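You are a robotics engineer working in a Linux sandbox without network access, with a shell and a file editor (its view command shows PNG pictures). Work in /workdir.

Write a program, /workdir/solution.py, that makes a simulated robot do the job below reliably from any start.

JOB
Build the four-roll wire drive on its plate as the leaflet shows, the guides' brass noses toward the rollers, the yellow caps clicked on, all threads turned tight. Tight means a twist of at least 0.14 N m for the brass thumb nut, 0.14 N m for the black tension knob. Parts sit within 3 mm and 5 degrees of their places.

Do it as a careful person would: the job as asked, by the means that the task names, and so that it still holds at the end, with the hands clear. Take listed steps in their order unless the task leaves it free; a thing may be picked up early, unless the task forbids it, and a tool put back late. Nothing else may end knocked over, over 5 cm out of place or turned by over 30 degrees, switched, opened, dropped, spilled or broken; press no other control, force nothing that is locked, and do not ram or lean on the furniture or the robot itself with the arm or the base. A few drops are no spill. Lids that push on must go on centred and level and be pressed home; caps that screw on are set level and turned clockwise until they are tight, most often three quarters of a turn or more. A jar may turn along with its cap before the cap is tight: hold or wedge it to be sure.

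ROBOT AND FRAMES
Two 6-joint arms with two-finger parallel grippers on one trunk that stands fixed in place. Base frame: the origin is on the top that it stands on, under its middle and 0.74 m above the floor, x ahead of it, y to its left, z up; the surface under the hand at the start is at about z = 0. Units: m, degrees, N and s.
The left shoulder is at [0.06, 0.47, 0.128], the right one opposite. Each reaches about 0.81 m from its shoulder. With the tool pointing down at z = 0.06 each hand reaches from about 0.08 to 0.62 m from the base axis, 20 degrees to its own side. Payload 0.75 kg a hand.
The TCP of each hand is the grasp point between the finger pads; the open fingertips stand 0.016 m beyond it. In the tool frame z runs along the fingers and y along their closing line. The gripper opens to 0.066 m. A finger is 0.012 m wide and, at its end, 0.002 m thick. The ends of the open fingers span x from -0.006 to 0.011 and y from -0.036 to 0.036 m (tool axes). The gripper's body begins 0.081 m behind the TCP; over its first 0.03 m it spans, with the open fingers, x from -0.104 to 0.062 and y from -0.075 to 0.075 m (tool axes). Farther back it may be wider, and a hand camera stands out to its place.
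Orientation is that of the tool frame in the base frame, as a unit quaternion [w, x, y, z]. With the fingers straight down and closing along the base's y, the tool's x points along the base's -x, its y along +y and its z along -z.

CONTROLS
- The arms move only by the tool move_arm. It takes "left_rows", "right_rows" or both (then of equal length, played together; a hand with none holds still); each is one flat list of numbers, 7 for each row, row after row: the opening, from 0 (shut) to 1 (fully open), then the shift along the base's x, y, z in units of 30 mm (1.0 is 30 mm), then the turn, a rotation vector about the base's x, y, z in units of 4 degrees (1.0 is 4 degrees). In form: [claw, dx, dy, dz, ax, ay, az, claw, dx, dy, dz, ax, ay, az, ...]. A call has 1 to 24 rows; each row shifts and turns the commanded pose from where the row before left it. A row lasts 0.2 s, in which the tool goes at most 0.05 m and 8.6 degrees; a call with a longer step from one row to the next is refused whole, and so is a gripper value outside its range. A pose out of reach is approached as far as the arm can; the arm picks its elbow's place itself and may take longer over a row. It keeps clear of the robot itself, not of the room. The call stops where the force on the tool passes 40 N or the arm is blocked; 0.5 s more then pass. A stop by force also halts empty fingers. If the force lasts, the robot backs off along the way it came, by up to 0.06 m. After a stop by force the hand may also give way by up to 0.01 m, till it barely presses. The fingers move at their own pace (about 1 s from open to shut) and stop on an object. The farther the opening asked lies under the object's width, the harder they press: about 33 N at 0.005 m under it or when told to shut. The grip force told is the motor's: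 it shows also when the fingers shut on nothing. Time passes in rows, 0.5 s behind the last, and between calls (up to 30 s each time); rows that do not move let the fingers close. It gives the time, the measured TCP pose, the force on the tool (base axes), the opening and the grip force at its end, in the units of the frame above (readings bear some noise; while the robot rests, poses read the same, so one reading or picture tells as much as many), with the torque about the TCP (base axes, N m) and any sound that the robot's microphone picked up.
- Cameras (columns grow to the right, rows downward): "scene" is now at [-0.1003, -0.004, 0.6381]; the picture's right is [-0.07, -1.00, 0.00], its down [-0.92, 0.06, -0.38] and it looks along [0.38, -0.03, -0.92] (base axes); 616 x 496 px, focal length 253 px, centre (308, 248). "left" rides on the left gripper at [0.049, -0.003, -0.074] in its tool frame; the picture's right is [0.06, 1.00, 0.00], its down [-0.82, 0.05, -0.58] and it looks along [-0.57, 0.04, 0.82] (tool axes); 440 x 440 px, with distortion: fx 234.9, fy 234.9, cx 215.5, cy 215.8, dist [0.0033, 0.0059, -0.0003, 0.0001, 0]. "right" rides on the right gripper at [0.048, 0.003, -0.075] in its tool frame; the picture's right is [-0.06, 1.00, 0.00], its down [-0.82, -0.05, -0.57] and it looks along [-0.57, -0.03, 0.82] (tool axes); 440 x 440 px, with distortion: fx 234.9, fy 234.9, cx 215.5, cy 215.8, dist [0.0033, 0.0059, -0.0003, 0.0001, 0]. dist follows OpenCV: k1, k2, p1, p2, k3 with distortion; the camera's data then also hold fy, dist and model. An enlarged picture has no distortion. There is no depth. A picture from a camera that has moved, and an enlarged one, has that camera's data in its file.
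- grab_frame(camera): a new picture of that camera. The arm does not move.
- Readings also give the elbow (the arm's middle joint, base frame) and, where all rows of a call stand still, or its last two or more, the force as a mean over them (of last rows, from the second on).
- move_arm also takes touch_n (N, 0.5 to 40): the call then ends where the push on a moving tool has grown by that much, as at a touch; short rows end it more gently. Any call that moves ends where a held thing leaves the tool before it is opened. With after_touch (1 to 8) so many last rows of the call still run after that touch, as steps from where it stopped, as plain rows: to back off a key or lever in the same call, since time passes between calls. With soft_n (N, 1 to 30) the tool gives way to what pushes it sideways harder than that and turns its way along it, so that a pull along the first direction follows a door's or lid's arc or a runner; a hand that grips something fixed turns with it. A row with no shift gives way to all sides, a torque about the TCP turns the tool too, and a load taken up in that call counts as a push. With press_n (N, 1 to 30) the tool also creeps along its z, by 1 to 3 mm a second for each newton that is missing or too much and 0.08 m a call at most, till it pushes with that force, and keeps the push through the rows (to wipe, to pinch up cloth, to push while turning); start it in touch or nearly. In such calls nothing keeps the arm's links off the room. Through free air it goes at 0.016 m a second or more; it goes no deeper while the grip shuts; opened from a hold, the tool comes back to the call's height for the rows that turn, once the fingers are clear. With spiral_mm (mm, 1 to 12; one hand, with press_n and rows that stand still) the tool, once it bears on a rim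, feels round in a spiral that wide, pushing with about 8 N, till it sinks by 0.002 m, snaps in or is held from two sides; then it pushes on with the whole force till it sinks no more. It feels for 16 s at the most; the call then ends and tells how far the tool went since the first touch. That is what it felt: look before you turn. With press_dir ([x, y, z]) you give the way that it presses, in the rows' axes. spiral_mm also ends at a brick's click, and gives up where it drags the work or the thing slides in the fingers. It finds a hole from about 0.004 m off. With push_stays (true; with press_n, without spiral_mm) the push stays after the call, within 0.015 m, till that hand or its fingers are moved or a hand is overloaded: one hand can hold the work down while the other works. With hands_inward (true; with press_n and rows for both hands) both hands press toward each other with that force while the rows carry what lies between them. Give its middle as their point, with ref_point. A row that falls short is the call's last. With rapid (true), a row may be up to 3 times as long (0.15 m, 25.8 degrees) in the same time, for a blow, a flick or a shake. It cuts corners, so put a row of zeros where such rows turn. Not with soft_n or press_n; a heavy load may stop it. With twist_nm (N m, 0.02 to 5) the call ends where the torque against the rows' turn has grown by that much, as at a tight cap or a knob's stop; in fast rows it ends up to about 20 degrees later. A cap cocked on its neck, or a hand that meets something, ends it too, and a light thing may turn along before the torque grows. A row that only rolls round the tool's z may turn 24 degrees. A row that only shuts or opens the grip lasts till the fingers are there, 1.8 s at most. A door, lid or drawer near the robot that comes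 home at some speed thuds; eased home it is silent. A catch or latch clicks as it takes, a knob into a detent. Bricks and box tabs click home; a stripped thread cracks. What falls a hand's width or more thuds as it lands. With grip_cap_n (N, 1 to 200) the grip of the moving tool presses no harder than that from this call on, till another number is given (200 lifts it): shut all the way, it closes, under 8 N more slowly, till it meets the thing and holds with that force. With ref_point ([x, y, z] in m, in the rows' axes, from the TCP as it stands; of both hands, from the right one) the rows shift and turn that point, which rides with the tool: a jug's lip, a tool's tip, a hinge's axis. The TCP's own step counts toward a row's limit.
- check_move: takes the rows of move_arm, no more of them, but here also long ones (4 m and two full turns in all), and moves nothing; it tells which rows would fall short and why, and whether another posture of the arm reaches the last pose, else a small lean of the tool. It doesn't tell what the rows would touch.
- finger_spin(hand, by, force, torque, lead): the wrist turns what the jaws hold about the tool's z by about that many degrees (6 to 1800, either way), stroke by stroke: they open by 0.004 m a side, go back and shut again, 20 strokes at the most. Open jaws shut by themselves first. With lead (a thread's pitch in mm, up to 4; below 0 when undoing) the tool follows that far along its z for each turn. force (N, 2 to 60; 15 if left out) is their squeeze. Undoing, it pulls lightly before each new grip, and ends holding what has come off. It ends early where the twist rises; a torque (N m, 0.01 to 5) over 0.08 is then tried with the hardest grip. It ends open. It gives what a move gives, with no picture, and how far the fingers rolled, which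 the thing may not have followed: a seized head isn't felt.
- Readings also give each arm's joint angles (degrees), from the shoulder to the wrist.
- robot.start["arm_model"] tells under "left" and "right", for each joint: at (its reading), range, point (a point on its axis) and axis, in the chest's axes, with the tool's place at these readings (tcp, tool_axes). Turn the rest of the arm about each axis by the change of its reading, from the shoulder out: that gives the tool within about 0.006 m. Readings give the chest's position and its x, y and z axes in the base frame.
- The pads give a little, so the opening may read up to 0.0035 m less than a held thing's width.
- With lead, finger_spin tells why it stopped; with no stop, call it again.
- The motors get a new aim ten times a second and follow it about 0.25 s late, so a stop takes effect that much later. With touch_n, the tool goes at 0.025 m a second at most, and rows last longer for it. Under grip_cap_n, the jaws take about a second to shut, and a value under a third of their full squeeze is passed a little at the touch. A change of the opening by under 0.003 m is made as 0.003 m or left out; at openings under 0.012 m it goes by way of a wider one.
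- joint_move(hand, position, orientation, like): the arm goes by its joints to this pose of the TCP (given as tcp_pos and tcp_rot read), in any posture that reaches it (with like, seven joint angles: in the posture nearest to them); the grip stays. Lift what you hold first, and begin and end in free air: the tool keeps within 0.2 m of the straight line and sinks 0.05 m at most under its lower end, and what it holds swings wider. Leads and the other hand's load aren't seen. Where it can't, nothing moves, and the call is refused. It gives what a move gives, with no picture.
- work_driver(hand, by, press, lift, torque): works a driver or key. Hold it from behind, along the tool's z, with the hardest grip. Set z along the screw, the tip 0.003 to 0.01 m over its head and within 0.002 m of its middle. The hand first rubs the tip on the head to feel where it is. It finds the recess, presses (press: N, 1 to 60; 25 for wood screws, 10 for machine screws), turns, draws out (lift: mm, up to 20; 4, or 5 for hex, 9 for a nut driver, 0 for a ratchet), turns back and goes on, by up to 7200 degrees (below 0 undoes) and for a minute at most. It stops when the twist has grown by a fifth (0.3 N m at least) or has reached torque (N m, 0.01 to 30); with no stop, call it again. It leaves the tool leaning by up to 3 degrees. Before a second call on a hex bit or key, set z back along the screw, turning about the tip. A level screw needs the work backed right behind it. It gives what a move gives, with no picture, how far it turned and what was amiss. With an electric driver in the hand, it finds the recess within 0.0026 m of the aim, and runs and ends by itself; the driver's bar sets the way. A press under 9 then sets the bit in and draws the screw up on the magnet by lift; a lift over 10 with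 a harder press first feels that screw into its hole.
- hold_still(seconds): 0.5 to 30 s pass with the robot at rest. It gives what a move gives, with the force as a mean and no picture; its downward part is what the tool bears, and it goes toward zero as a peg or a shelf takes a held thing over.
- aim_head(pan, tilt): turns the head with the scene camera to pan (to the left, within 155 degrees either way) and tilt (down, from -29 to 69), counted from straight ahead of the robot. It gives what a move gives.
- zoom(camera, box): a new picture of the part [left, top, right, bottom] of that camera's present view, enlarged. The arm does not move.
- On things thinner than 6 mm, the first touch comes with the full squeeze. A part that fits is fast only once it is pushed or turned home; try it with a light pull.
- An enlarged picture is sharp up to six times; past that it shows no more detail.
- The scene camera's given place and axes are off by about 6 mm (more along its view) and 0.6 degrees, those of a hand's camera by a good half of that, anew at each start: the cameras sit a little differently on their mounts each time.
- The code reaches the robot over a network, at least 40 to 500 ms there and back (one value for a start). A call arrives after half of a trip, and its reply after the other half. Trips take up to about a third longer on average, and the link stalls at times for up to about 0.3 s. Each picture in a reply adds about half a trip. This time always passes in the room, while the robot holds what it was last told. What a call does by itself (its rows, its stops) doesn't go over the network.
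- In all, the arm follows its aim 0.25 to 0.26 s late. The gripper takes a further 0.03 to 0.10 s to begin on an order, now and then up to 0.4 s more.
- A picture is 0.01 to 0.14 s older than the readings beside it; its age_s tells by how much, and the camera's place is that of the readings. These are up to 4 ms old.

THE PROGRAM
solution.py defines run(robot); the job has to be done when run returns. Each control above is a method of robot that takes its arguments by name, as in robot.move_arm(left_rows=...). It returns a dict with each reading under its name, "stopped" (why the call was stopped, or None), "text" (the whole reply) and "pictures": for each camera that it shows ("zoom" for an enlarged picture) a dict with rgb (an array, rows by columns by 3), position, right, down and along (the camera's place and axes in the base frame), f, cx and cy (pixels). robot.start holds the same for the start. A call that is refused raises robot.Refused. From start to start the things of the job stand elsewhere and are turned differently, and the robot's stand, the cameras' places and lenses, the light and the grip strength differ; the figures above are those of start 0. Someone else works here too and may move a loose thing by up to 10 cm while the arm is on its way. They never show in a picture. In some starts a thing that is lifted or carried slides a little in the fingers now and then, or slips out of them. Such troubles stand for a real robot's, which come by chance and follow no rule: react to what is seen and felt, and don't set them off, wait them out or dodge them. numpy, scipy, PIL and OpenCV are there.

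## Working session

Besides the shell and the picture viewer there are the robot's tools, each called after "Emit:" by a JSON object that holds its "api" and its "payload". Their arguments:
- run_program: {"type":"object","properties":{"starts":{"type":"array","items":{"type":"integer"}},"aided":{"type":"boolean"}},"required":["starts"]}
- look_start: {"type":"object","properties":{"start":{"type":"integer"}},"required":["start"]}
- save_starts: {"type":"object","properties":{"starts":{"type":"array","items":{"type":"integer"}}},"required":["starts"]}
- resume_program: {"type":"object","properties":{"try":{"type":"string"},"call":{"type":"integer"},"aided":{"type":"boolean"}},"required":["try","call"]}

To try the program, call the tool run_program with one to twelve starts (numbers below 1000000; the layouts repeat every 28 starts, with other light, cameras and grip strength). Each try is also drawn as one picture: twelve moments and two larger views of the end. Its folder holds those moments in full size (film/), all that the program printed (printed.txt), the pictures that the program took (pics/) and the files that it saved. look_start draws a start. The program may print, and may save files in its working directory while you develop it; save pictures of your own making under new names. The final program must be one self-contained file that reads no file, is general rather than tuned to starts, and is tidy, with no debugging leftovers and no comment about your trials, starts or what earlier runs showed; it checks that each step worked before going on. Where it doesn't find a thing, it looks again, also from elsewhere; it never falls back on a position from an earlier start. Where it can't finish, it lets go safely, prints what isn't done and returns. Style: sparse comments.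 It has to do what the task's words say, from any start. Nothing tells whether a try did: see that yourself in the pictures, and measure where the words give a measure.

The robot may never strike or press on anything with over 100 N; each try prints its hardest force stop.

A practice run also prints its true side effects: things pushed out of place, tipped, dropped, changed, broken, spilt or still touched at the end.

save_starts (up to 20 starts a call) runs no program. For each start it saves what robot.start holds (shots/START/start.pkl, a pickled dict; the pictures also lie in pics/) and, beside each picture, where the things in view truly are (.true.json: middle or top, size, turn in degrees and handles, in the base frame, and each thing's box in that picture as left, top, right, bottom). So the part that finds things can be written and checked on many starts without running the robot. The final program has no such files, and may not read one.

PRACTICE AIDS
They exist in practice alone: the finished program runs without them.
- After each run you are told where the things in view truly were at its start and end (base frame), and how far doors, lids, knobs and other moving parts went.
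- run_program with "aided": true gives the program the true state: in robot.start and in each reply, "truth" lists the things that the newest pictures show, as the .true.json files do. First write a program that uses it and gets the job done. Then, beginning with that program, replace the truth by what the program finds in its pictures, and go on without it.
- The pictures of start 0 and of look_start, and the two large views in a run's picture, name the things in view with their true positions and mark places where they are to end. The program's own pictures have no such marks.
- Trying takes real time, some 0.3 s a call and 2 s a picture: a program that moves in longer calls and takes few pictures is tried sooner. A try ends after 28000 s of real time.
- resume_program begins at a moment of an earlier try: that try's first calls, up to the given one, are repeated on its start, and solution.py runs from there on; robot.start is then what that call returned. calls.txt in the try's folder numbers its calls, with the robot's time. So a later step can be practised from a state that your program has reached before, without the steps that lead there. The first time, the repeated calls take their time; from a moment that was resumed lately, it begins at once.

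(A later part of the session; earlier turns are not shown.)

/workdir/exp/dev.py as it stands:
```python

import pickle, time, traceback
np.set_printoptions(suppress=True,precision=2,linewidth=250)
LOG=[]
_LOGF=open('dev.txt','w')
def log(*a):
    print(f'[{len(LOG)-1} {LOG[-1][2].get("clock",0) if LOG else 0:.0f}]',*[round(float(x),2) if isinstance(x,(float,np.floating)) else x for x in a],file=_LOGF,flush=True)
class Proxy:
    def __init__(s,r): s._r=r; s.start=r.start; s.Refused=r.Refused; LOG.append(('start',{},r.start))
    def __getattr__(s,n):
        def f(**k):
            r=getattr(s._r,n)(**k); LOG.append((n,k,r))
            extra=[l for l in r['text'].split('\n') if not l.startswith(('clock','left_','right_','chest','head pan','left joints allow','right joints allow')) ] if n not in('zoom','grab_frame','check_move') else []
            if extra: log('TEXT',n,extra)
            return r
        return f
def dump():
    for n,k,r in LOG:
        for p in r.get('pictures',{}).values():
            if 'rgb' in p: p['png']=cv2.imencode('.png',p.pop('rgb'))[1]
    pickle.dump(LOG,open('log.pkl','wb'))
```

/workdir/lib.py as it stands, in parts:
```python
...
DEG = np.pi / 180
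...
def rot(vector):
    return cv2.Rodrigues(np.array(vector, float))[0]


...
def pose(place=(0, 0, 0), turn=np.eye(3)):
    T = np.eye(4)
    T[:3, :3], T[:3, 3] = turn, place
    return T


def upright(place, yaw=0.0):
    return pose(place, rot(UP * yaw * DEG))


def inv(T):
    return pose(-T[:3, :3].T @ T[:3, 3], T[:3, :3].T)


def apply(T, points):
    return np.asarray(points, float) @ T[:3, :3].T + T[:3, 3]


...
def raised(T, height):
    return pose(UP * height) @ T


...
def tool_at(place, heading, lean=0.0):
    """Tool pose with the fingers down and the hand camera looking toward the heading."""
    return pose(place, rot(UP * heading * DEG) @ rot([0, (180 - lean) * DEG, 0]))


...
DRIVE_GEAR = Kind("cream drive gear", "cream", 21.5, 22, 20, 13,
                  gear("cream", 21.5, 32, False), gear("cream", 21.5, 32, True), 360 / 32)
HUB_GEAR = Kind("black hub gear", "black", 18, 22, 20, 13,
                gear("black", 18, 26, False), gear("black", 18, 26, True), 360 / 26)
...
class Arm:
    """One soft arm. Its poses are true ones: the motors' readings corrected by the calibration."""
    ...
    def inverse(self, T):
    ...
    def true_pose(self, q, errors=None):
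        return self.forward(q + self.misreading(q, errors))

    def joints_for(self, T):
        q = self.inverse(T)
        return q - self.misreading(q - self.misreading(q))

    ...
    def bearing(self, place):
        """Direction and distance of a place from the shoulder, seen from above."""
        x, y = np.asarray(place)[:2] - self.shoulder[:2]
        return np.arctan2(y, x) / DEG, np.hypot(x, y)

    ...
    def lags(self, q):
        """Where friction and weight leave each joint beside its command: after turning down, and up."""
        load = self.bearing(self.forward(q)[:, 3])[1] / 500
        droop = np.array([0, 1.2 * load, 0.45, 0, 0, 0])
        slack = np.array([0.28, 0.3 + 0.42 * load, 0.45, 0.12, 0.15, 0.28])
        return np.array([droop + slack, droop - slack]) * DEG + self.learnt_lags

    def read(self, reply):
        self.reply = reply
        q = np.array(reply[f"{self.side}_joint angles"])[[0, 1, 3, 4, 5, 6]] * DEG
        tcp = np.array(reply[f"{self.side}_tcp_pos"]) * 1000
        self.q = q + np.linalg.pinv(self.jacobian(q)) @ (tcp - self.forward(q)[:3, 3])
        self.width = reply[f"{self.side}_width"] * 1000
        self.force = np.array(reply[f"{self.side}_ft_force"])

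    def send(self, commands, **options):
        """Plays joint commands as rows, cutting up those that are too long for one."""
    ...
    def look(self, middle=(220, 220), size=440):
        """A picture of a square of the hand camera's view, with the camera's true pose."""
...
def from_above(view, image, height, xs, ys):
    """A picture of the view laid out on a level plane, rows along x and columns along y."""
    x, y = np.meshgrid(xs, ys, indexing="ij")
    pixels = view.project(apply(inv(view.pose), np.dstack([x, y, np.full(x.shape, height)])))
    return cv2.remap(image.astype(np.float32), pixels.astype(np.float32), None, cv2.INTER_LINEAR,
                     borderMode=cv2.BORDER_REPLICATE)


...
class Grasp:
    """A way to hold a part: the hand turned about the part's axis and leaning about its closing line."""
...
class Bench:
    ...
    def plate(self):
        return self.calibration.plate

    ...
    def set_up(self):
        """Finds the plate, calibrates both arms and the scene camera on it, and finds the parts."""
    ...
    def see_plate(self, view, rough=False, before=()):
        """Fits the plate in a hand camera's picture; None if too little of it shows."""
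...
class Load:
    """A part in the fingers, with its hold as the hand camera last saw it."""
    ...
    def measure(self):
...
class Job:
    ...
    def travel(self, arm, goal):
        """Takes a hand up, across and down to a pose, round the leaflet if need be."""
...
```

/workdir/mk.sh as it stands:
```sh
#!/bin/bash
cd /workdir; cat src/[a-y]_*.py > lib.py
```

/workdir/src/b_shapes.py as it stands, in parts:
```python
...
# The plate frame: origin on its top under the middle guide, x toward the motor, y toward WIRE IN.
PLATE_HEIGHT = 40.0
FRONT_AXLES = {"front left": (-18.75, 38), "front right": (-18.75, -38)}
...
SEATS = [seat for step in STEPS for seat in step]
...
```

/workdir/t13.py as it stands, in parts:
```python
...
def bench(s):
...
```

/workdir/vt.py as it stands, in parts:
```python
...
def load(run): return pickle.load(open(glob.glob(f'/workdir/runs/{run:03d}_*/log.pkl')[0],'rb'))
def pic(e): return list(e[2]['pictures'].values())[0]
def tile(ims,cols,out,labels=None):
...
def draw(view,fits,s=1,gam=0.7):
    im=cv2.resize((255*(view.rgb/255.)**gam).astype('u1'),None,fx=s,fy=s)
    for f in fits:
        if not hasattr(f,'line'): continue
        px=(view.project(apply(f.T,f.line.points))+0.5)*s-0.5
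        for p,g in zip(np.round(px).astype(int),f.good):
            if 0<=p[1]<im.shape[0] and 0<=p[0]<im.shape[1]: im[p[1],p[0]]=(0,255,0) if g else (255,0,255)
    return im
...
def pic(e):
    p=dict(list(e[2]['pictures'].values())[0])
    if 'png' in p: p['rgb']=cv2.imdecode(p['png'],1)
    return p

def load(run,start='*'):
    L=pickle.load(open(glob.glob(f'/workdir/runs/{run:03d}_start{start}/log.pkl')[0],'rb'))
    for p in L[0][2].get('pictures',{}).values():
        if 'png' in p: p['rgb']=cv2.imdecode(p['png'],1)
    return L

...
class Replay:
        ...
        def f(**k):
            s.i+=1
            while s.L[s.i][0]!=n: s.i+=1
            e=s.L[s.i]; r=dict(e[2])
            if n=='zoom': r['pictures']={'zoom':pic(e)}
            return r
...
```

```bash
cd /workdir; for s in 2 3; do sed -n '/plan/,$p' runs/010_start$s/dev.txt | grep -v travel | sed 's/ q \[.*dq/ dq/' | cut -c1-200; done
```

```text
[26 0] plan cream drive gear (front) right [55.77 99.48  0.94] pick 90 0 12.0 36 mount 75 6.0
[28 58]    follow right 25 dq [ 0.29 -0.75  1.23 -0.04 -0.32  0.02] err [-2.74 -2.37  1.05]
[29 0]    found cream drive gear [55.03 98.85  2.27] 0 0.75 [0.79 0.66]
[29 0]    found black tension knob [120.33  49.47  -3.53] 0 0.43 [0.45 0.37]
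[29 0] plan cream drive gear (front) right [55.03 98.85  2.27] pick 90 0 12.0 36 mount 75 6.0
[30 61]    follow right 7 dq [ 0.12  0.17  0.2  -0.04 -0.32 -0.05] err [-1.    0.03 -2.77]
[31 0] at part 0.47 75 [  0.93  -1.11   0.78   0.06  -0.15 -90.13] [55.14 99.05  0.59]
[32 62] gripped 20.5 33.6
[33 64]    follow right 4 dq [ 0.04  0.66 -0.22 -0.03 -0.3   0.15] err [-0.29  1.16 -5.47]
[34 0] hold 0.27 81 [ 1.46 -0.11 -0.03  0.01  0.25  5.01] width 20.5
[35 67]    follow right 11 dq [-0.13 -0.1   0.08  0.06  0.31 -0.25] err [ 0.51 -1.56  0.48]
[36 0] hold 0.29 86 [ 1.59 -0.12 -0.2   0.   -0.02 -4.5 ] width 20.5
[37 0] see plate 1.0 177 [-0.35  0.26  0.47 -0.01  0.16 -0.05]
[37 0] align [ 0.85 -1.8  31.18  0.11 -0.12  0.13]
[38 69]    follow right 2 dq [ 0.03 -0.02  0.08  0.08 -0.21 -0.02] err [-0.42  0.51 -0.27]
[39 0] see plate 1.0 161 [-0.67  0.12  0.57 -0.12  0.22 -0.13]
[39 0] align [-0.54  0.1  26.5   0.45  0.22  0.13]
[40 71]    follow right 1 dq [-0.01  0.11 -0.18  0.08  0.22 -0.05] err [-0.15  0.03 -0.03]
[41 0] see plate 1.0 165 [-0.66  0.06  0.71 -0.03  0.23 -0.08]
[41 0] align [-0.48 -0.4  26.44  0.23  0.22  0.1 ]
[42 72]    follow right 1 dq [ 0.    0.14 -0.2   0.06  0.2  -0.03] err [-0.17  0.16 -0.12]
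[43 0] see plate 1.0 164 [-0.58  0.09  0.73 -0.03  0.24 -0.06]
[43 0] align [-0.45 -0.41 26.51  0.24  0.2   0.08]
[44 74]    follow right 1 dq [-0.    0.12 -0.1   0.05 -0.31 -0.02] err [ 0.25  1.45 -0.53]
[45 0] see plate 0.99 159 [-0.49  0.11  0.53 -0.12  0.19 -0.15]
[45 0] align [-0.03  0.81 26.18  0.69  0.16  0.15]
[46 75]    follow right 1 dq [ 0.01  0.11 -0.17  0.03 -0.14 -0.02] err [ 0.16  1.15 -0.16]
[47 0] see plate 0.99 161 [-0.46  0.14  0.63 -0.07  0.19 -0.13]
[47 0] align [ 0.04  0.71 25.98  0.63  0.16  0.13]
[48 77]    follow right 1 dq [ 0.01  0.1  -0.17  0.   -0.14 -0.01] err [ 0.21  1.17 -0.06]
[49 78]    follow right 2 dq [-0.01 -0.01  0.03 -0.06 -0.14  0.  ] err [ 0.36  0.28 -0.08]
[49 78] pushed [ 0.62  0.8  19.27  0.03  0.17  0.16] [0.1 2.1 0. ]
[50 0] see plate 0.99 153 [-0.31  0.16  0.43 -0.08  0.09 -0.09]
[50 0] pushed [ 0.57  0.17 19.56  0.    0.36  0.07] [0.1 2.1 0. ]
[51 80]    follow right 4 dq [-0.05  0.08 -0.18  0.09 -0.04 -0.04] err [0.36 0.86 0.17]
[51 80] down [ 0.33  0.94  2.17  0.16  0.05 -0.04] [ 1.2  4.5 -0.5]
[52 82] pressed [ 0.21  0.74  1.2   0.38  0.08 -0.09] [1.9 4.6 1.3]
[53 0] hold 0.32 95 [ 1.23 -0.04  2.24 -0.01  0.24  3.83] width 20.5
[54 0] see plate 1.0 135 [-0.42  0.01  0.27  0.01 -0.12 -0.06]
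[54 0] seen [ 0.16 -0.15  3.89  0.01  0.35 -0.14] [1.9 4.6 1.3]
[56 86]    follow right 4 dq [-0.07  0.14  0.33  0.01  0.01 -0.02] err [ 0.17 -1.57 -2.9 ]
[56 86] plan black hub gear (front left) left [464.89 331.66   1.91] pick 345 0 12.0 36 mount 285 6.0
[57 92]    follow right 20 dq [-0.1  -0.21 -0.5  -0.14  0.19 -0.25] err [ 0.97 -0.91  3.42]
[58 95]    follow left 12 dq [-0.14 -0.05  0.15  0.01  0.18  0.2 ] err [-1.03  1.46 -0.36]
[59 0]    found black hub gear [469.49 333.24   1.19] 0 0.62 [0.74 0.38]
[59 0] plan black hub gear (front left) left [469.49 333.24   1.19] pick 345 0 12.0 36 mount 285 6.0
[60 99]    follow left 7 dq [-0.15 -0.01 -0.23  0.01 -0.11 -0.21] err [2.08 0.46 1.14]
[61 0] at part 0.33 41 [-1.75 -0.1  -2.35  0.12  0.33 19.24] [469.5  334.     0.12]
[62 100] gripped 20.8 33.2
[63 102]    follow left 4 dq [-0.07  0.48  0.23 -0.1   0.04 -0.21] err [-1.52  1.44 -4.74]
[64 0] hold 0.72 144 [-4.72 -0.23  3.42  0.05 -0.66  4.56] width 20.8
[65 107]    follow left 16 dq [ 0.65 -0.32  0.26  0.04 -0.01  0.3 ] err [-5.27 -0.51  1.21]
[66 0] hold 0.72 151 [-5.11 -0.24  4.    0.15 -2.74  4.68] width 20.8
[67 0] see plate 0.99 198 [ 0.12  0.05 -0.06  0.01 -0.27  0.04]
[67 0] align [-5.23  0.26 42.17 -2.04 -0.46 -0.27]
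[68 108]    follow left 2 dq [-0.1   0.25 -0.22 -0.03  0.15  0.08] err [ 0.94 -0.16 -0.84]
[69 0] see plate 0.99 201 [-0.16  0.14 -0.3   0.02 -0.3   0.02]
[69 0] align [ 0.26  0.92 34.89 -1.2  -1.61 -0.46]
[70 110]    follow left 3 dq [-0.07 -0.33 -0.27  0.1   0.06 -0.1 ] err [ 0.58 -1.23  3.84]
[71 0] see plate 0.99 216 [-0.19 -0.12 -0.25  0.04 -0.24  0.01]
[71 0] align [-0.22 -0.88 30.13 -1.26 -1.55 -0.39]
[72 112]    follow left 1 dq [-0.07 -0.1  -0.21  0.09  0.17 -0.2 ] err [ 0.38 -0.41  1.75]
[73 0] see plate 0.99 216 [-0.2   0.08 -0.31  0.09 -0.25  0.02]
[73 0] align [-0.38 -0.25 28.34 -0.96 -1.53 -0.47]
[74 113]    follow left 1 dq [-0.11  0.16 -0.22  0.18  0.08 -0.2 ] err [ 0.44 -0.62 -0.2 ]
[75 0] see plate 0.99 216 [-0.29  0.14 -0.31  0.08 -0.25  0.02]
[75 0] align [-0.37 -0.25 28.26 -0.98 -1.54 -0.48]
[76 115]    follow left 1 dq [-0.12  0.14 -0.2   0.18  0.06 -0.21] err [ 0.54 -0.59 -0.12]
[77 0] see plate 0.99 215 [-0.23  0.09 -0.28  0.09 -0.24  0.02]
[77 0] align [-0.38 -0.22 28.17 -1.07 -1.58 -0.48]
[78 116]    follow left 1 dq [-0.11  0.17 -0.26  0.2   0.15 -0.21] err [ 0.39 -0.56 -0.09]
[79 118]    follow left 2 dq [ 0.13 -0.63 -0.25 -0.17  0.39  0.  ] err [-0.3  -0.48  6.19]
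[79 118] pushed [ 0.53 -0.93 27.72 -0.76 -1.69 -0.78] [-1.7  5.1  5. ]
[80 0] see plate 0.99 216 [-0.2   0.03 -0.27  0.05 -0.23  0.02]
[80 0] pushed [-0.25 -0.61 27.69 -0.85 -1.75 -0.66] [-1.7  5.1  5. ]
[80 0] Traceback (most recent call last):
  File "solution.py", line 1211, in run
    j.fetch(seat); j.mount(seat)
                   ~~~~~~~^^^^^^
  File "solution.py", line 1167, in mount
    raise Trouble("did not enter")
<run_path>.Trouble: did not enter

[26 0] plan cream drive gear (front) left [230.75 314.09   1.76] pick 315 0 12.0 36 mount 285 6.0
[27 54]    follow left 12 dq [ 0.3  -0.16  0.26 -0.16 -0.1   0.22] err [-1.34  0.23 -0.51]
[28 0]    found black hub gear [330.27 242.31   1.71] 0 0.8 [0.87 0.67]
[28 0]    found cream drive gear [229.88 316.06   1.72] 0 0.74 [0.76 0.69]
[28 0]    found orange outlet guide [177.09 278.32  -2.58] 109 0.71 [0.66 0.81]
[28 0]    found blue inlet guide [162.54 192.42   4.44] 146 0.66 [0.96 1.  ]
[28 0] plan cream drive gear (front) left [229.88 316.06   1.72] pick 315 0 12.0 36 mount 285 6.0
[29 57]    follow left 7 dq [-0.12  0.08 -0.21 -0.08  0.37 -0.17] err [0.51 0.44 0.5 ]
[30 0] at part 0.63 96 [-0.54  0.64 -2.15 -0.09 -0.15 44.53] [230.46 316.48   0.11]
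[31 59] gripped 20.9 33.4
[32 60]    follow left 4 dq [-0.12  0.02 -0.39  0.01  0.08 -0.07] err [ 1.91 -1.14  1.64]
[33 0] hold 0.38 115 [-3.62 -0.05  2.22 -0.09 -0.11  5.75] width 20.9
[34 65]    follow left 15 dq [ 0.02 -0.04  0.04 -0.07  0.16 -0.08] err [-0.23  0.72  0.13]
[35 0] hold 0.35 103 [-3.18 -0.02  0.52 -0.16  1.98  1.47] width 20.9
[36 0] see plate 0.99 187 [0.01 0.08 0.14 0.1  0.01 0.12]
[36 0] align [-0.85 -0.1  29.68  2.06  0.64 -0.15]
[37 67]    follow left 1 dq [-0.09 -0.27  0.23  0.18  0.28 -0.18] err [-0.53  1.83  1.14]
[38 0] see plate 0.99 181 [0.29 0.14 0.1  0.15 0.13 0.15]
[38 0] align [-1.06  0.73 27.71  2.41  0.68 -0.17]
[39 68]    follow left 1 dq [-0.05 -0.17  0.2   0.05 -0.29 -0.13] err [ 0.33 -0.1   0.42]
[40 0] see plate 0.99 182 [ 0.27  0.   -0.25  0.12 -0.02  0.16]
[40 0] align [ 0.38 -1.23 28.31  1.96  0.46 -0.2 ]
[41 70]    follow left 1 dq [-0.05 -0.21  0.29 -0.04 -0.18 -0.16] err [0.33 0.76 0.29]
[42 0] see plate 0.99 185 [-0.1  -0.02  0.21  0.14  0.14  0.15]
[42 0] align [ 0.08 -0.26 27.94  2.19  0.4  -0.2 ]
[43 71]    follow left 2 dq [-0.09 -0.66 -0.3  -0.06  0.13 -0.17] err [ 1.41 -0.87  7.07]
[43 71] pushed [ 1.57 -1.17 27.28  2.14  0.32 -0.29] [-0.8  2.1  4.4]
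[44 0] see plate 0.98 180 [ 0.31  0.07  0.02  0.11 -0.07  0.18]
[44 0] pushed [ 0.89 -2.36 27.43  2.15  0.54 -0.24] [-0.8  2.1  4.4]
[44 0] Traceback (most recent call last):
  File "solution.py", line 1211, in run
    j.fetch(seat); j.mount(seat)
                   ~~~~~~~^^^^^^
  File "solution.py", line 1167, in mount
    raise Trouble("did not enter")
<run_path>.Trouble: did not enter
```

```bash
cd /workdir && cat >> vt.py <<'EOF'
def replay(run,start):
    """Job after set_up, cached."""
    import os
    L=load(run,start); j=Job(Replay(L)); j.bench.set_up(); return L,j
def handview(L,i,arm):
    k=i-1
    while arm.side+'_width' not in L[k][2]: k-=1
    arm.read(L[k][2]); arm.robot.i=i-1; return arm.look()
EOF
cat > t17.py <<'EOF'
from vt import *
ims=[];lab=[]
F=lib.Fit; fits=[]
class F2(F):
    def __init__(s,view,*a,**k): super().__init__(view,*a,**k); fits.append((view,s))
lib.Fit=F2
for s,items in((2,[(34,1,DRIVE_GEAR),(36,1,DRIVE_GEAR),(53,1,DRIVE_GEAR),(64,0,HUB_GEAR),(66,0,HUB_GEAR)]),(3,[(33,0,DRIVE_GEAR),(35,0,DRIVE_GEAR)])):
    L,j=replay(10,s)
    for i,a,k in items:
        arm=j.bench.arms[a]; handview(L,i,arm); arm.robot.i=i-1
        l=Load(arm,Grasp(k,0,0)); l.measure(); ims.append(draw(fits[-1][0],[fits[-1][1]])); lab.append((s,i))
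ims.append(pic(L[30])['rgb']); lab.append(30)
tile(ims,4,'a',lab)
EOF
python t17.py
```

```text
(no output)
```

View /workdir/v/a.png

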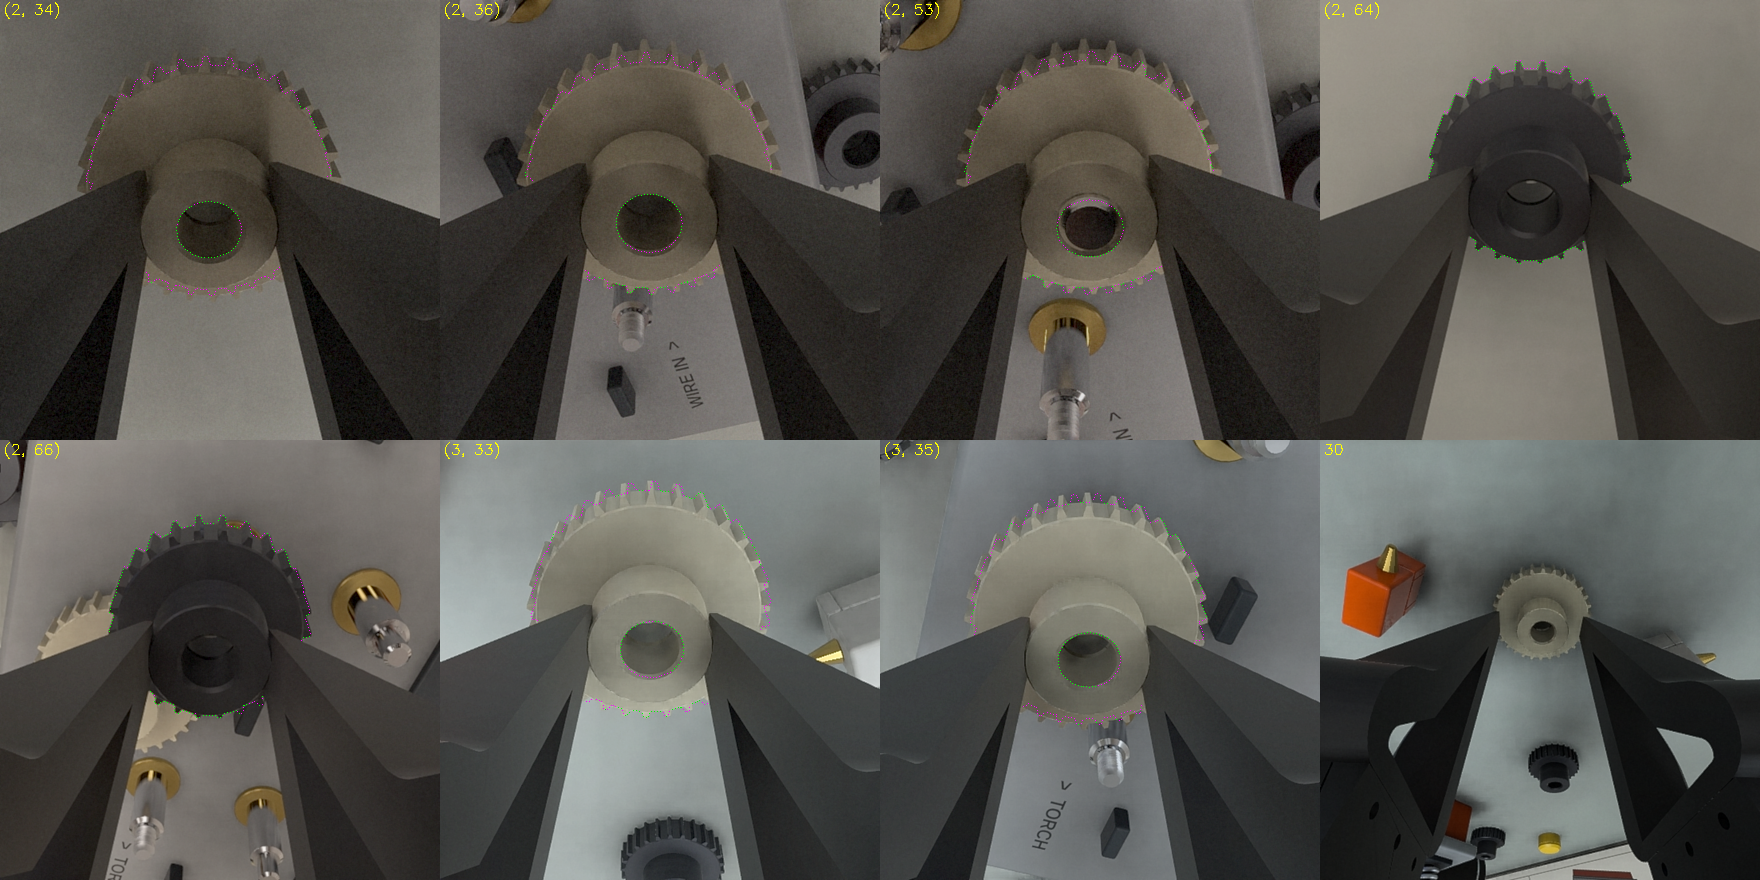

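```bash
cd /workdir && python -c "
from vt import *
L=load(10,2); M=load(10,3)
for X,r in((L,(27,29,31,34,36,37,39,47,50,53,54,59,61,64,66,67,69,71,73,77,80)),(M,(28,30,33,36,42,44))):
  for i in r:
    e=X[i]
    if 'truth' in e[2]: print(i,[(t['name'][:5],t['centre'],t['tilt'] if 'tilt' in t else '',t.get('foot_top_z'),t['size']) for t in e[2]['truth'] if 'gear' in t['name'] and t['centre'][2]>.02])
tile([pic(L[77])['rgb'],pic(L[80])['rgb'],pic(M[42])['rgb'],pic(M[44])['rgb']],4,'a')
"; ls runs/010_start2/film
```

```text
27 []
29 []
31 []
34 [('cream', [0.054, 0.102, 0.051], 0, [0.04, 0.062], [0.043, 0.043, 0.022])]
36 [('cream', [0.178, 0.018, 0.085], 0, [0.074, 0.096], [0.043, 0.043, 0.022])]
37 [('cream', [0.178, 0.018, 0.085], 0, [0.074, 0.096], [0.043, 0.043, 0.022])]
39 [('cream', [0.177, 0.02, 0.081], 1, [0.069, 0.092], [0.043, 0.043, 0.022])]
47 [('cream', [0.178, 0.02, 0.08], 1, [0.069, 0.092], [0.043, 0.043, 0.022])]
50 [('cream', [0.178, 0.02, 0.073], 0, [0.062, 0.085], [0.043, 0.043, 0.022])]
53 [('cream', [0.178, 0.02, 0.055], 0, [0.044, 0.066], [0.043, 0.043, 0.022])]
54 [('cream', [0.178, 0.02, 0.055], 0, [0.044, 0.066], [0.043, 0.043, 0.022])]
59 [('cream', [0.178, 0.02, 0.055], 0, [0.044, 0.066], [0.043, 0.043, 0.022])]
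61 [('cream', [0.178, 0.02, 0.055], 0, [0.044, 0.066], [0.043, 0.043, 0.022])]
64 [('cream', [0.178, 0.02, 0.055], 0, [0.044, 0.066], [0.043, 0.043, 0.022]), ('black', [0.467, 0.333, 0.047], 1, [0.036, 0.059], [0.036, 0.036, 0.022])]
66 [('cream', [0.178, 0.02, 0.055], 0, [0.044, 0.066], [0.043, 0.043, 0.022]), ('black', [0.191, 0.055, 0.087], 1, [0.075, 0.098], [0.036, 0.036, 0.022])]
67 [('cream', [0.178, 0.02, 0.055], 0, [0.044, 0.066], [0.043, 0.043, 0.022]), ('black', [0.192, 0.055, 0.087], 1, [0.075, 0.098], [0.036, 0.036, 0.022])]
69 [('cream', [0.178, 0.02, 0.055], 0, [0.044, 0.066], [0.043, 0.043, 0.022]), ('black', [0.197, 0.056, 0.079], 2, [0.067, 0.091], [0.036, 0.036, 0.022])]
71 [('cream', [0.178, 0.02, 0.055], 0, [0.044, 0.066], [0.043, 0.043, 0.022]), ('black', [0.197, 0.055, 0.075], 12, [0.059, 0.091], [0.036, 0.036, 0.022])]
73 [('cream', [0.178, 0.02, 0.055], 0, [0.044, 0.066], [0.043, 0.043, 0.022]), ('black', [0.196, 0.056, 0.073], 12, [0.057, 0.089], [0.036, 0.036, 0.022])]
77 [('cream', [0.178, 0.02, 0.055], 0, [0.044, 0.066], [0.043, 0.043, 0.022]), ('black', [0.196, 0.056, 0.073], 12, [0.057, 0.089], [0.036, 0.036, 0.022])]
80 [('cream', [0.178, 0.02, 0.055], 0, [0.044, 0.066], [0.043, 0.043, 0.022]), ('black', [0.197, 0.056, 0.073], 14, [0.056, 0.089], [0.036, 0.036, 0.022])]
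28 []
30 []
33 [('cream', [0.227, 0.312, 0.054], 0, [0.043, 0.065], [0.043, 0.043, 0.022])]
36 [('cream', [0.228, 0.017, 0.079], 0, [0.068, 0.091], [0.043, 0.043, 0.022])]
42 [('cream', [0.228, 0.017, 0.078], 1, [0.067, 0.089], [0.043, 0.043, 0.022])]
44 [('cream', [0.229, 0.015, 0.077], 4, [0.064, 0.09], [0.043, 0.043, 0.022])]
00_0s.png
01_14s.png
02_22s.png
03_36s.png
04_49s.png
05_54s.png
06_67s.png
07_74s.png
08_86s.png
09_99s.png
10_107s.png
11_118s.png
```

View /workdir/v/a.png

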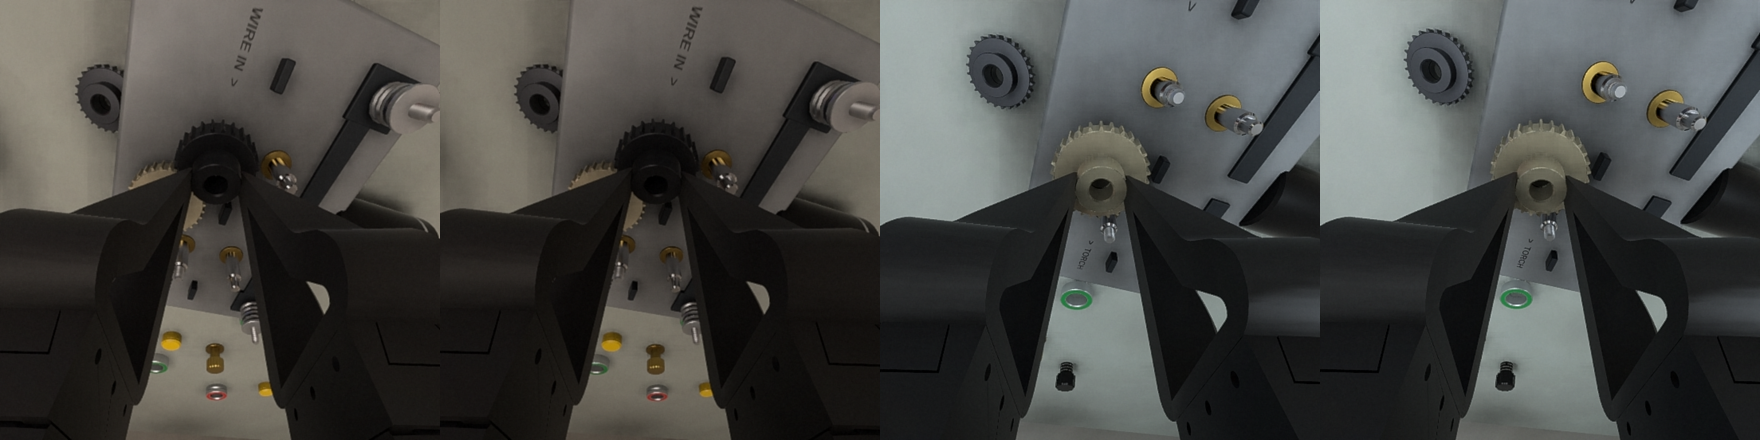

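```bash
cd /workdir && sed -i 's/^PLATE_HEIGHT = 40.0/PLATE_HEIGHT = 42.0/' src/b_shapes.py && ./mk.sh && cat >> vt.py <<'EOF'
def flat(view,T,z,half=27,res=0.08,rings=(),gain=None):
    """picture laid on plane z of the part at camera pose T"""
    import copy; v=copy.copy(view); v.pose=inv(T); xs=np.arange(-half,half,res)
    im=from_above(v,v.rgb,z,xs,xs); lo,hi=np.percentile(im,[1,97 if gain is None else gain]); im=np.clip((im-lo)/(hi-lo)*255,0,255).astype('u1'); c=len(xs)//2
    for r in range(1,int(half)):
        for dx,dy in((1,0),(-1,0),(0,1),(0,-1)):
            cv2.circle(im,(int(round(c+dx*r/res)),int(round(c+dy*r/res))),2 if r%5==0 else 1,(255,0,0) if r%5==0 else (0,255,0),-1)
    return im
EOF
cat > t17.py <<'EOF'
from vt import *
L,j=replay(10,2); b=j.bench; arm=b.arms[1]
v=handview(L,54,arm); f=b.see_plate(v); z=handview(L,53,arm); T=f.T@SEATS[0].pose@upright((0,0,0),75)
ims=[flat(z,T,22),flat(z,T,10)]
arm=b.arms[0]; v=handview(L,67,arm); f=b.see_plate(v); z=handview(L,64,arm); T=f.T@upright((-18.75-4.75,35,34),285)
ims+=[flat(z,T,22,gain=45),flat(z,T,10,gain=45)]
tile(ims,2,'a')
EOF
python t17.py
```

```text
(no output)
```

View /workdir/v/a.png

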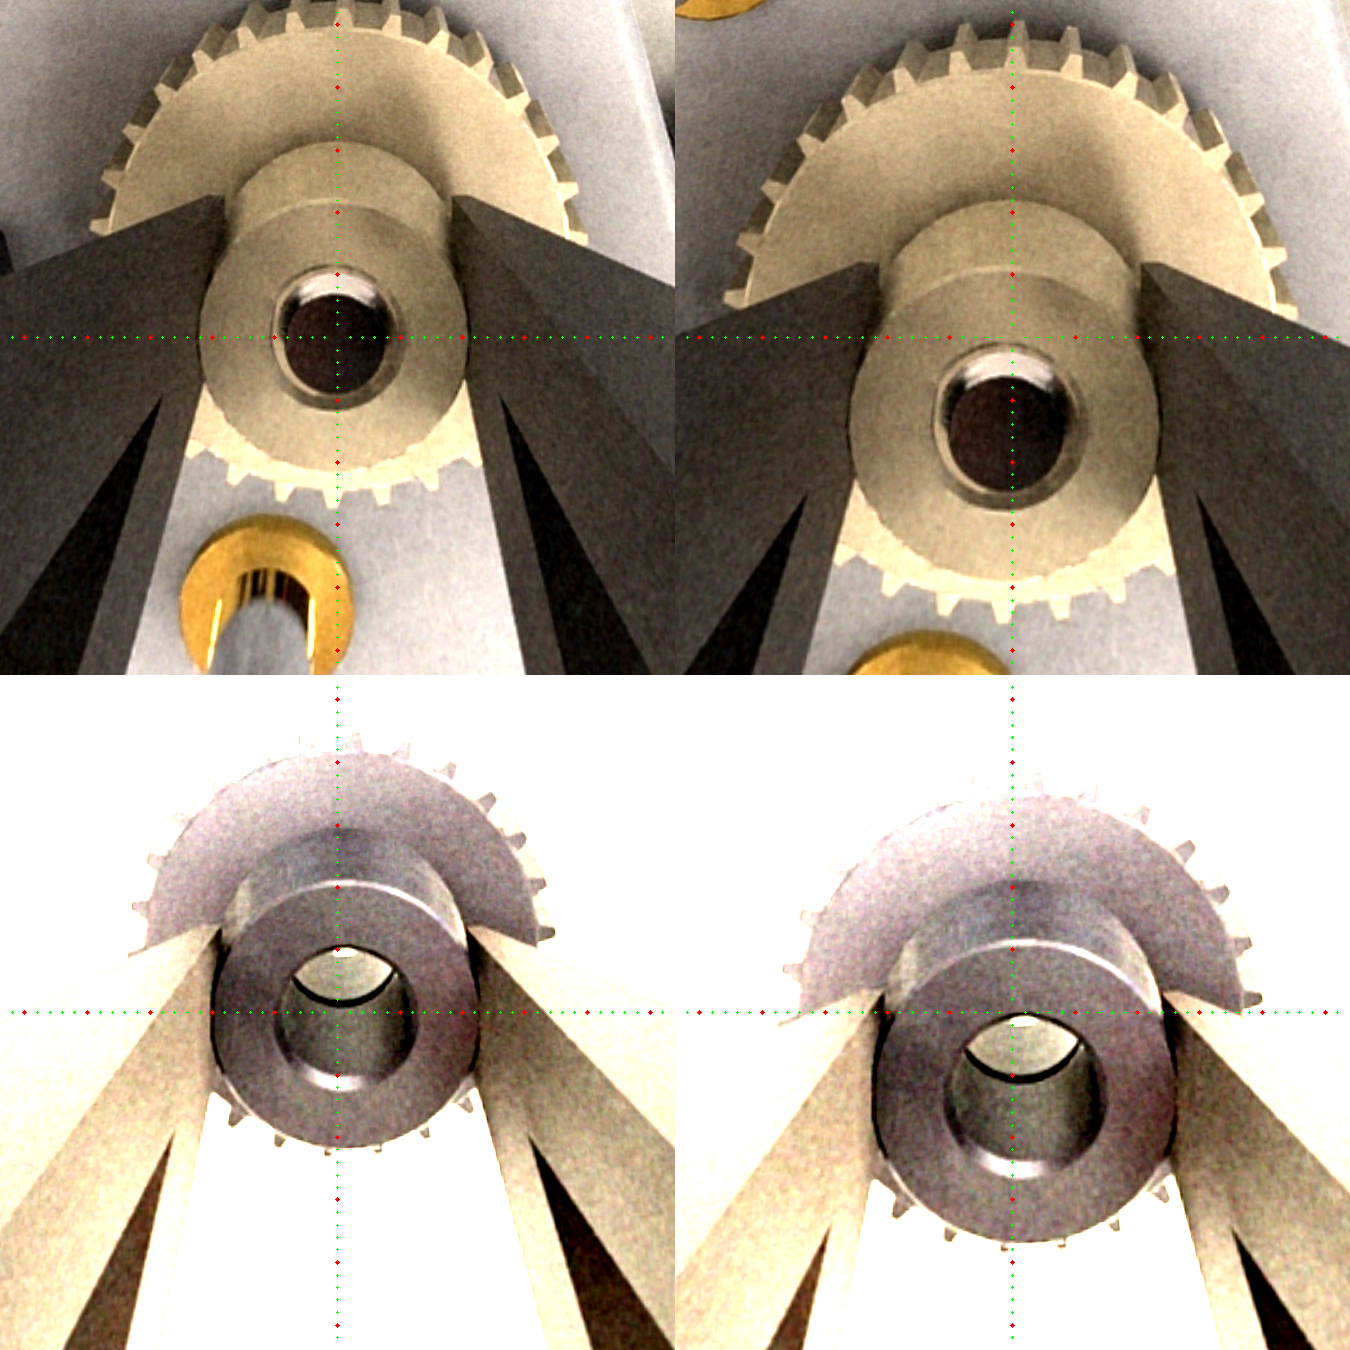

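```bash
cd /workdir && cat >> vt.py <<'EOF'
def commands(L,arm):
    """yields (index, joint commands of rows, q after (reading), precise q or None)"""
    aim=None
    for i,(n,k,r) in enumerate(L):
        if n=='joint_move' and k['hand']==arm.side:
            o=k['orientation']; aim=pose(np.array(k['position'])*1e3,Rotation.from_quat([*o[1:],o[0]]).as_matrix())
        if n=='move_arm' and arm.side+'_rows' in k:
            C=[]
            for row in np.reshape(k[arm.side+'_rows'],(-1,7)):
                aim=pose(aim[:3,3]+row[1:4]*30,rot(row[4:]*4*DEG)@aim[:3,:3]); C.append(arm.inverse(aim))
            arm.read(r); q=arm.q; p=None
            if i+1<len(L) and L[i+1][0]=='zoom' and L[i+1][1]['camera']==arm.side:
                P=L[i+1][2]['pictures']['zoom']; ax=np.array([P[k] for k in ("right","down","along")],float).T
                p=arm.inverse(pose(np.array(P['position'])*1e3,Rotation.from_matrix(ax).as_matrix())@inv(arm.reported_mount))
            yield i,np.array(C),q,p
EOF
cat > t18.py <<'EOF'
from vt import *
for s,side,lo,hi in((2,'right',28,52),(3,'left',27,42)):
    L=load(10,s); arm=Arm(Replay(L),side); last=None
    for i,C,q,p in commands(L,arm):
        if lo<=i<=hi and p is not None:
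            print(i,len(C),'moved',((p-last)/DEG)[[1,3,4]],'lag to peak',((p-C[-2])/DEG)[[1,3,4]],'to rest',((p-C[-1])/DEG)[[1,3,4]],'read-precise',((q-p)/DEG)[[1,3,4]])
        last=q if p is None else p
EOF
python t18.py
```

```text
28 14 moved [27.82  0.09 -0.13] lag to peak [-0.36  0.03 -0.36] to rest [ 0.26  0.06 -0.52] read-precise [ 0.19 -0.1   0.22]
30 10 moved [ 1.45  0.01 -7.15] lag to peak [ 0.38  0.09 -0.3 ] to rest [ 1.09  0.06 -0.41] read-precise [ 0.2  -0.1   0.07]
33 7 moved [-0.54  0.13  7.33] lag to peak [ 2.18  0.04 -0.7 ] to rest [ 1.52  0.07 -0.63] read-precise [ 0.31 -0.11  0.27]
35 14 moved [-20.08  -0.02 -10.13] lag to peak [0.21 0.08 0.23] to rest [0.9  0.05 0.12] read-precise [ 0.1  -0.    0.08]
38 5 moved [ 0.37  0.46 -0.81] lag to peak [ 0.21  0.08 -0.18] to rest [ 0.93  0.12 -0.34] read-precise [ 0.12 -0.05  0.06]
40 4 moved [-0.02 -0.03  0.13] lag to peak [1.04 0.15 0.05] to rest [1.04 0.12 0.05] read-precise [ 0.14 -0.03  0.07]
42 4 moved [-0.   -0.    0.02] lag to peak [1.06 0.15 0.17] to rest [1.06 0.1  0.05] read-precise [ 0.14 -0.03  0.06]
44 4 moved [ 0.01 -0.   -0.48] lag to peak [ 1.07  0.16 -0.26] to rest [ 1.07  0.11 -0.42] read-precise [ 0.11 -0.03  0.04]
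46 4 moved [-0.01  0.   -0.02] lag to peak [ 1.05  0.16 -0.43] to rest [ 1.05  0.1  -0.32] read-precise [ 0.12 -0.04  0.08]
49 5 moved [ 0.66 -0.04 -0.14] lag to peak [ 0.25  0.1  -0.28] to rest [ 0.98  0.04 -0.28] read-precise [ 0.08 -0.07 -0.01]
52 7 moved [-0.27  0.09 -0.58] lag to peak [ 0.41  0.14 -0.73] to rest [ 0.79  0.13 -0.74] read-precise [ 0.1  -0.01  0.05]
27 15 moved [  7.3   -0.17 -27.18] lag to peak [ 0.15 -0.12  0.03] to rest [ 0.52 -0.12 -0.16] read-precise [-0.12 -0.01  0.1 ]
29 10 moved [ 5.93  0.12 -9.74] lag to peak [ 0.23 -0.05  0.5 ] to rest [ 0.64 -0.01  0.32] read-precise [-0.06 -0.05  0.07]
32 7 moved [-5.96 -0.01  9.94] lag to peak [ 1.12  0.01 -0.15] to rest [0.74 0.01 0.07] read-precise [-0.18  0.02  0.07]
34 18 moved [43.79 -0.14 20.19] lag to peak [0.67 0.03 0.57] to rest [ 1.28 -0.03  0.36] read-precise [-0.17 -0.03 -0.12]
37 4 moved [0.29 0.01 0.24] lag to peak [0.47 0.27 0.71] to rest [1.09 0.22 0.48] read-precise [-0.22 -0.04 -0.1 ]
39 4 moved [ 0.01 -0.18 -0.54] lag to peak [1.07 0.11 0.14] to rest [ 1.07  0.04 -0.13] read-precise [-0.18  0.04 -0.02]
41 4 moved [-0.01  0.01  0.3 ] lag to peak [ 1.05  0.06 -0.15] to rest [1.05 0.06 0.08] read-precise [-0.2  -0.06 -0.15]
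```

```bash
cd /workdir && cat > exp/e8.py <<'EOF'
def run(robot):
    robot=Proxy(robot)
    try:
        j=Job(robot); b=j.bench
        b.set_up()
        arm=b.arms[1]; d=arm.bearing(b.plate[:3,3])[0]
        G=tool_at(b.plate[:3,3]+[0,-40,70],d); j.travel(arm,G)
        def obs(tag,c):
            qr=arm.q; v=arm.look(); f=b.see_plate(v); qv=arm.joints_for(b.plate@inv(f.T)@inv(arm.mount))
            tip=apply(inv(G)@b.plate@inv(f.T)@inv(arm.mount),(0,0,25))-[0,0,25]; tq=apply(inv(G)@arm.tool,(0,0,25))-[0,0,25]; tc=apply(inv(G)@arm.true_pose(c),(0,0,25))-[0,0,25]
            log('OBS',tag,'lag',(arm.q-c)/DEG,'cmd',tc,'q',tq,'seen',tip)
        c=arm.inverse(arm.aim); obs('start',c)
        robot.hold_still(seconds=3); obs('wait',c)
        for s in [1]*7+[-1]*11:
            c=c+np.array([0,0,0,.1,.1,0])*DEG*s; arm.send([c,c]); obs('step',c)
        for k,off in enumerate([(0,0,0),(0,0,0),(0,0,0),(.5,.5,0),(1,1,0),(-1,-1,0),(0,0,3),(0,0,6),(0,0,0)]):
            g=G@pose(off); down,up=arm.lags(arm.q); mid=(down+up)/2
            qs=[arm.joints_for(raised(g,h))-mid for h in (20,20,20,14,9,5,2,0,0,0)]
            for q in qs[:3]: q[[0,3]]+=1*DEG
            arm.send(qs); obs(off,qs[-1])
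    except Exception: log(traceback.format_exc())
    finally: dump()
EOF
cat lib.py exp/dev.py exp/e8.py > solution.py
```

```text
(no output)
```

Emit:
{"api": "run_program", "payload": {"starts": [2], "aided": true}}

```text
start 2: the program ran to its end; ended at 102 s after 84 calls; force stops 0; side effects: none; picture: runs/011_start2/film.png
truly, at the start (base frame, m): cream drive gear middle [0.055, 0.101, 0.011], turned 160.0 degrees; black hub gear middle [0.127, 0.054, 0.011], turned 20.0 degrees; red feed roller middle [0.337, -0.361, 0.006], turned 28.0 degrees; black hub gear middle [0.471, 0.331, 0.011], turned -88.0 degrees; red feed roller middle [0.084, -0.076, 0.006], turned 56.0 degrees; black hub gear middle [0.414, 0.186, 0.011], turned -168.0 degrees; green pressure roller middle [0.311, -0.137, 0.006], turned 65.0 degrees; black hub gear middle [0.13, 0.295, 0.011], turned 177.0 degrees; green pressure roller middle [0.218, -0.285, 0.006], turned 77.0 degrees; blue inlet guide middle [0.286, 0.185, 0.016], turned -121.0 degrees; white middle guide middle [0.135, 0.135, 0.016], turned -108.0 degrees; orange outlet guide middle [0.207, 0.459, 0.016], turned 136.0 degrees; brass thumb nut middle [0.292, -0.232, 0.015], turned -94.0 degrees; brass thumb nut middle [-0.012, -0.183, 0.015], turned 104.0 degrees; yellow axle cap middle [0.416, -0.327, 0.007], turned -129.0 degrees; yellow axle cap middle [0.227, -0.218, 0.007], turned -76.0 degrees
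truly, at the end (base frame, m): cream drive gear middle [0.055, 0.101, 0.011], turned 160.0 degrees; black hub gear middle [0.127, 0.054, 0.011], turned 20.0 degrees; red feed roller middle [0.337, -0.361, 0.006], turned 28.0 degrees; black hub gear middle [0.471, 0.331, 0.011], turned -88.0 degrees; red feed roller middle [0.084, -0.076, 0.006], turned 56.0 degrees; black hub gear middle [0.414, 0.186, 0.011], turned -168.0 degrees; green pressure roller middle [0.311, -0.137, 0.006], turned 65.0 degrees; black hub gear middle [0.13, 0.295, 0.011], turned 177.0 degrees; green pressure roller middle [0.218, -0.285, 0.006], turned 77.0 degrees; blue inlet guide middle [0.286, 0.185, 0.016], turned -121.0 degrees; white middle guide middle [0.135, 0.135, 0.016], turned -108.0 degrees; orange outlet guide middle [0.207, 0.459, 0.016], turned 136.0 degrees; brass thumb nut middle [0.292, -0.232, 0.015], turned -94.0 degrees; brass thumb nut middle [-0.012, -0.183, 0.015], turned 104.0 degrees; yellow axle cap middle [0.227, -0.218, 0.007], turned -76.0 degrees; black tension knob middle [0.274, 0.364, 0.016], turned -149.0 degrees
```

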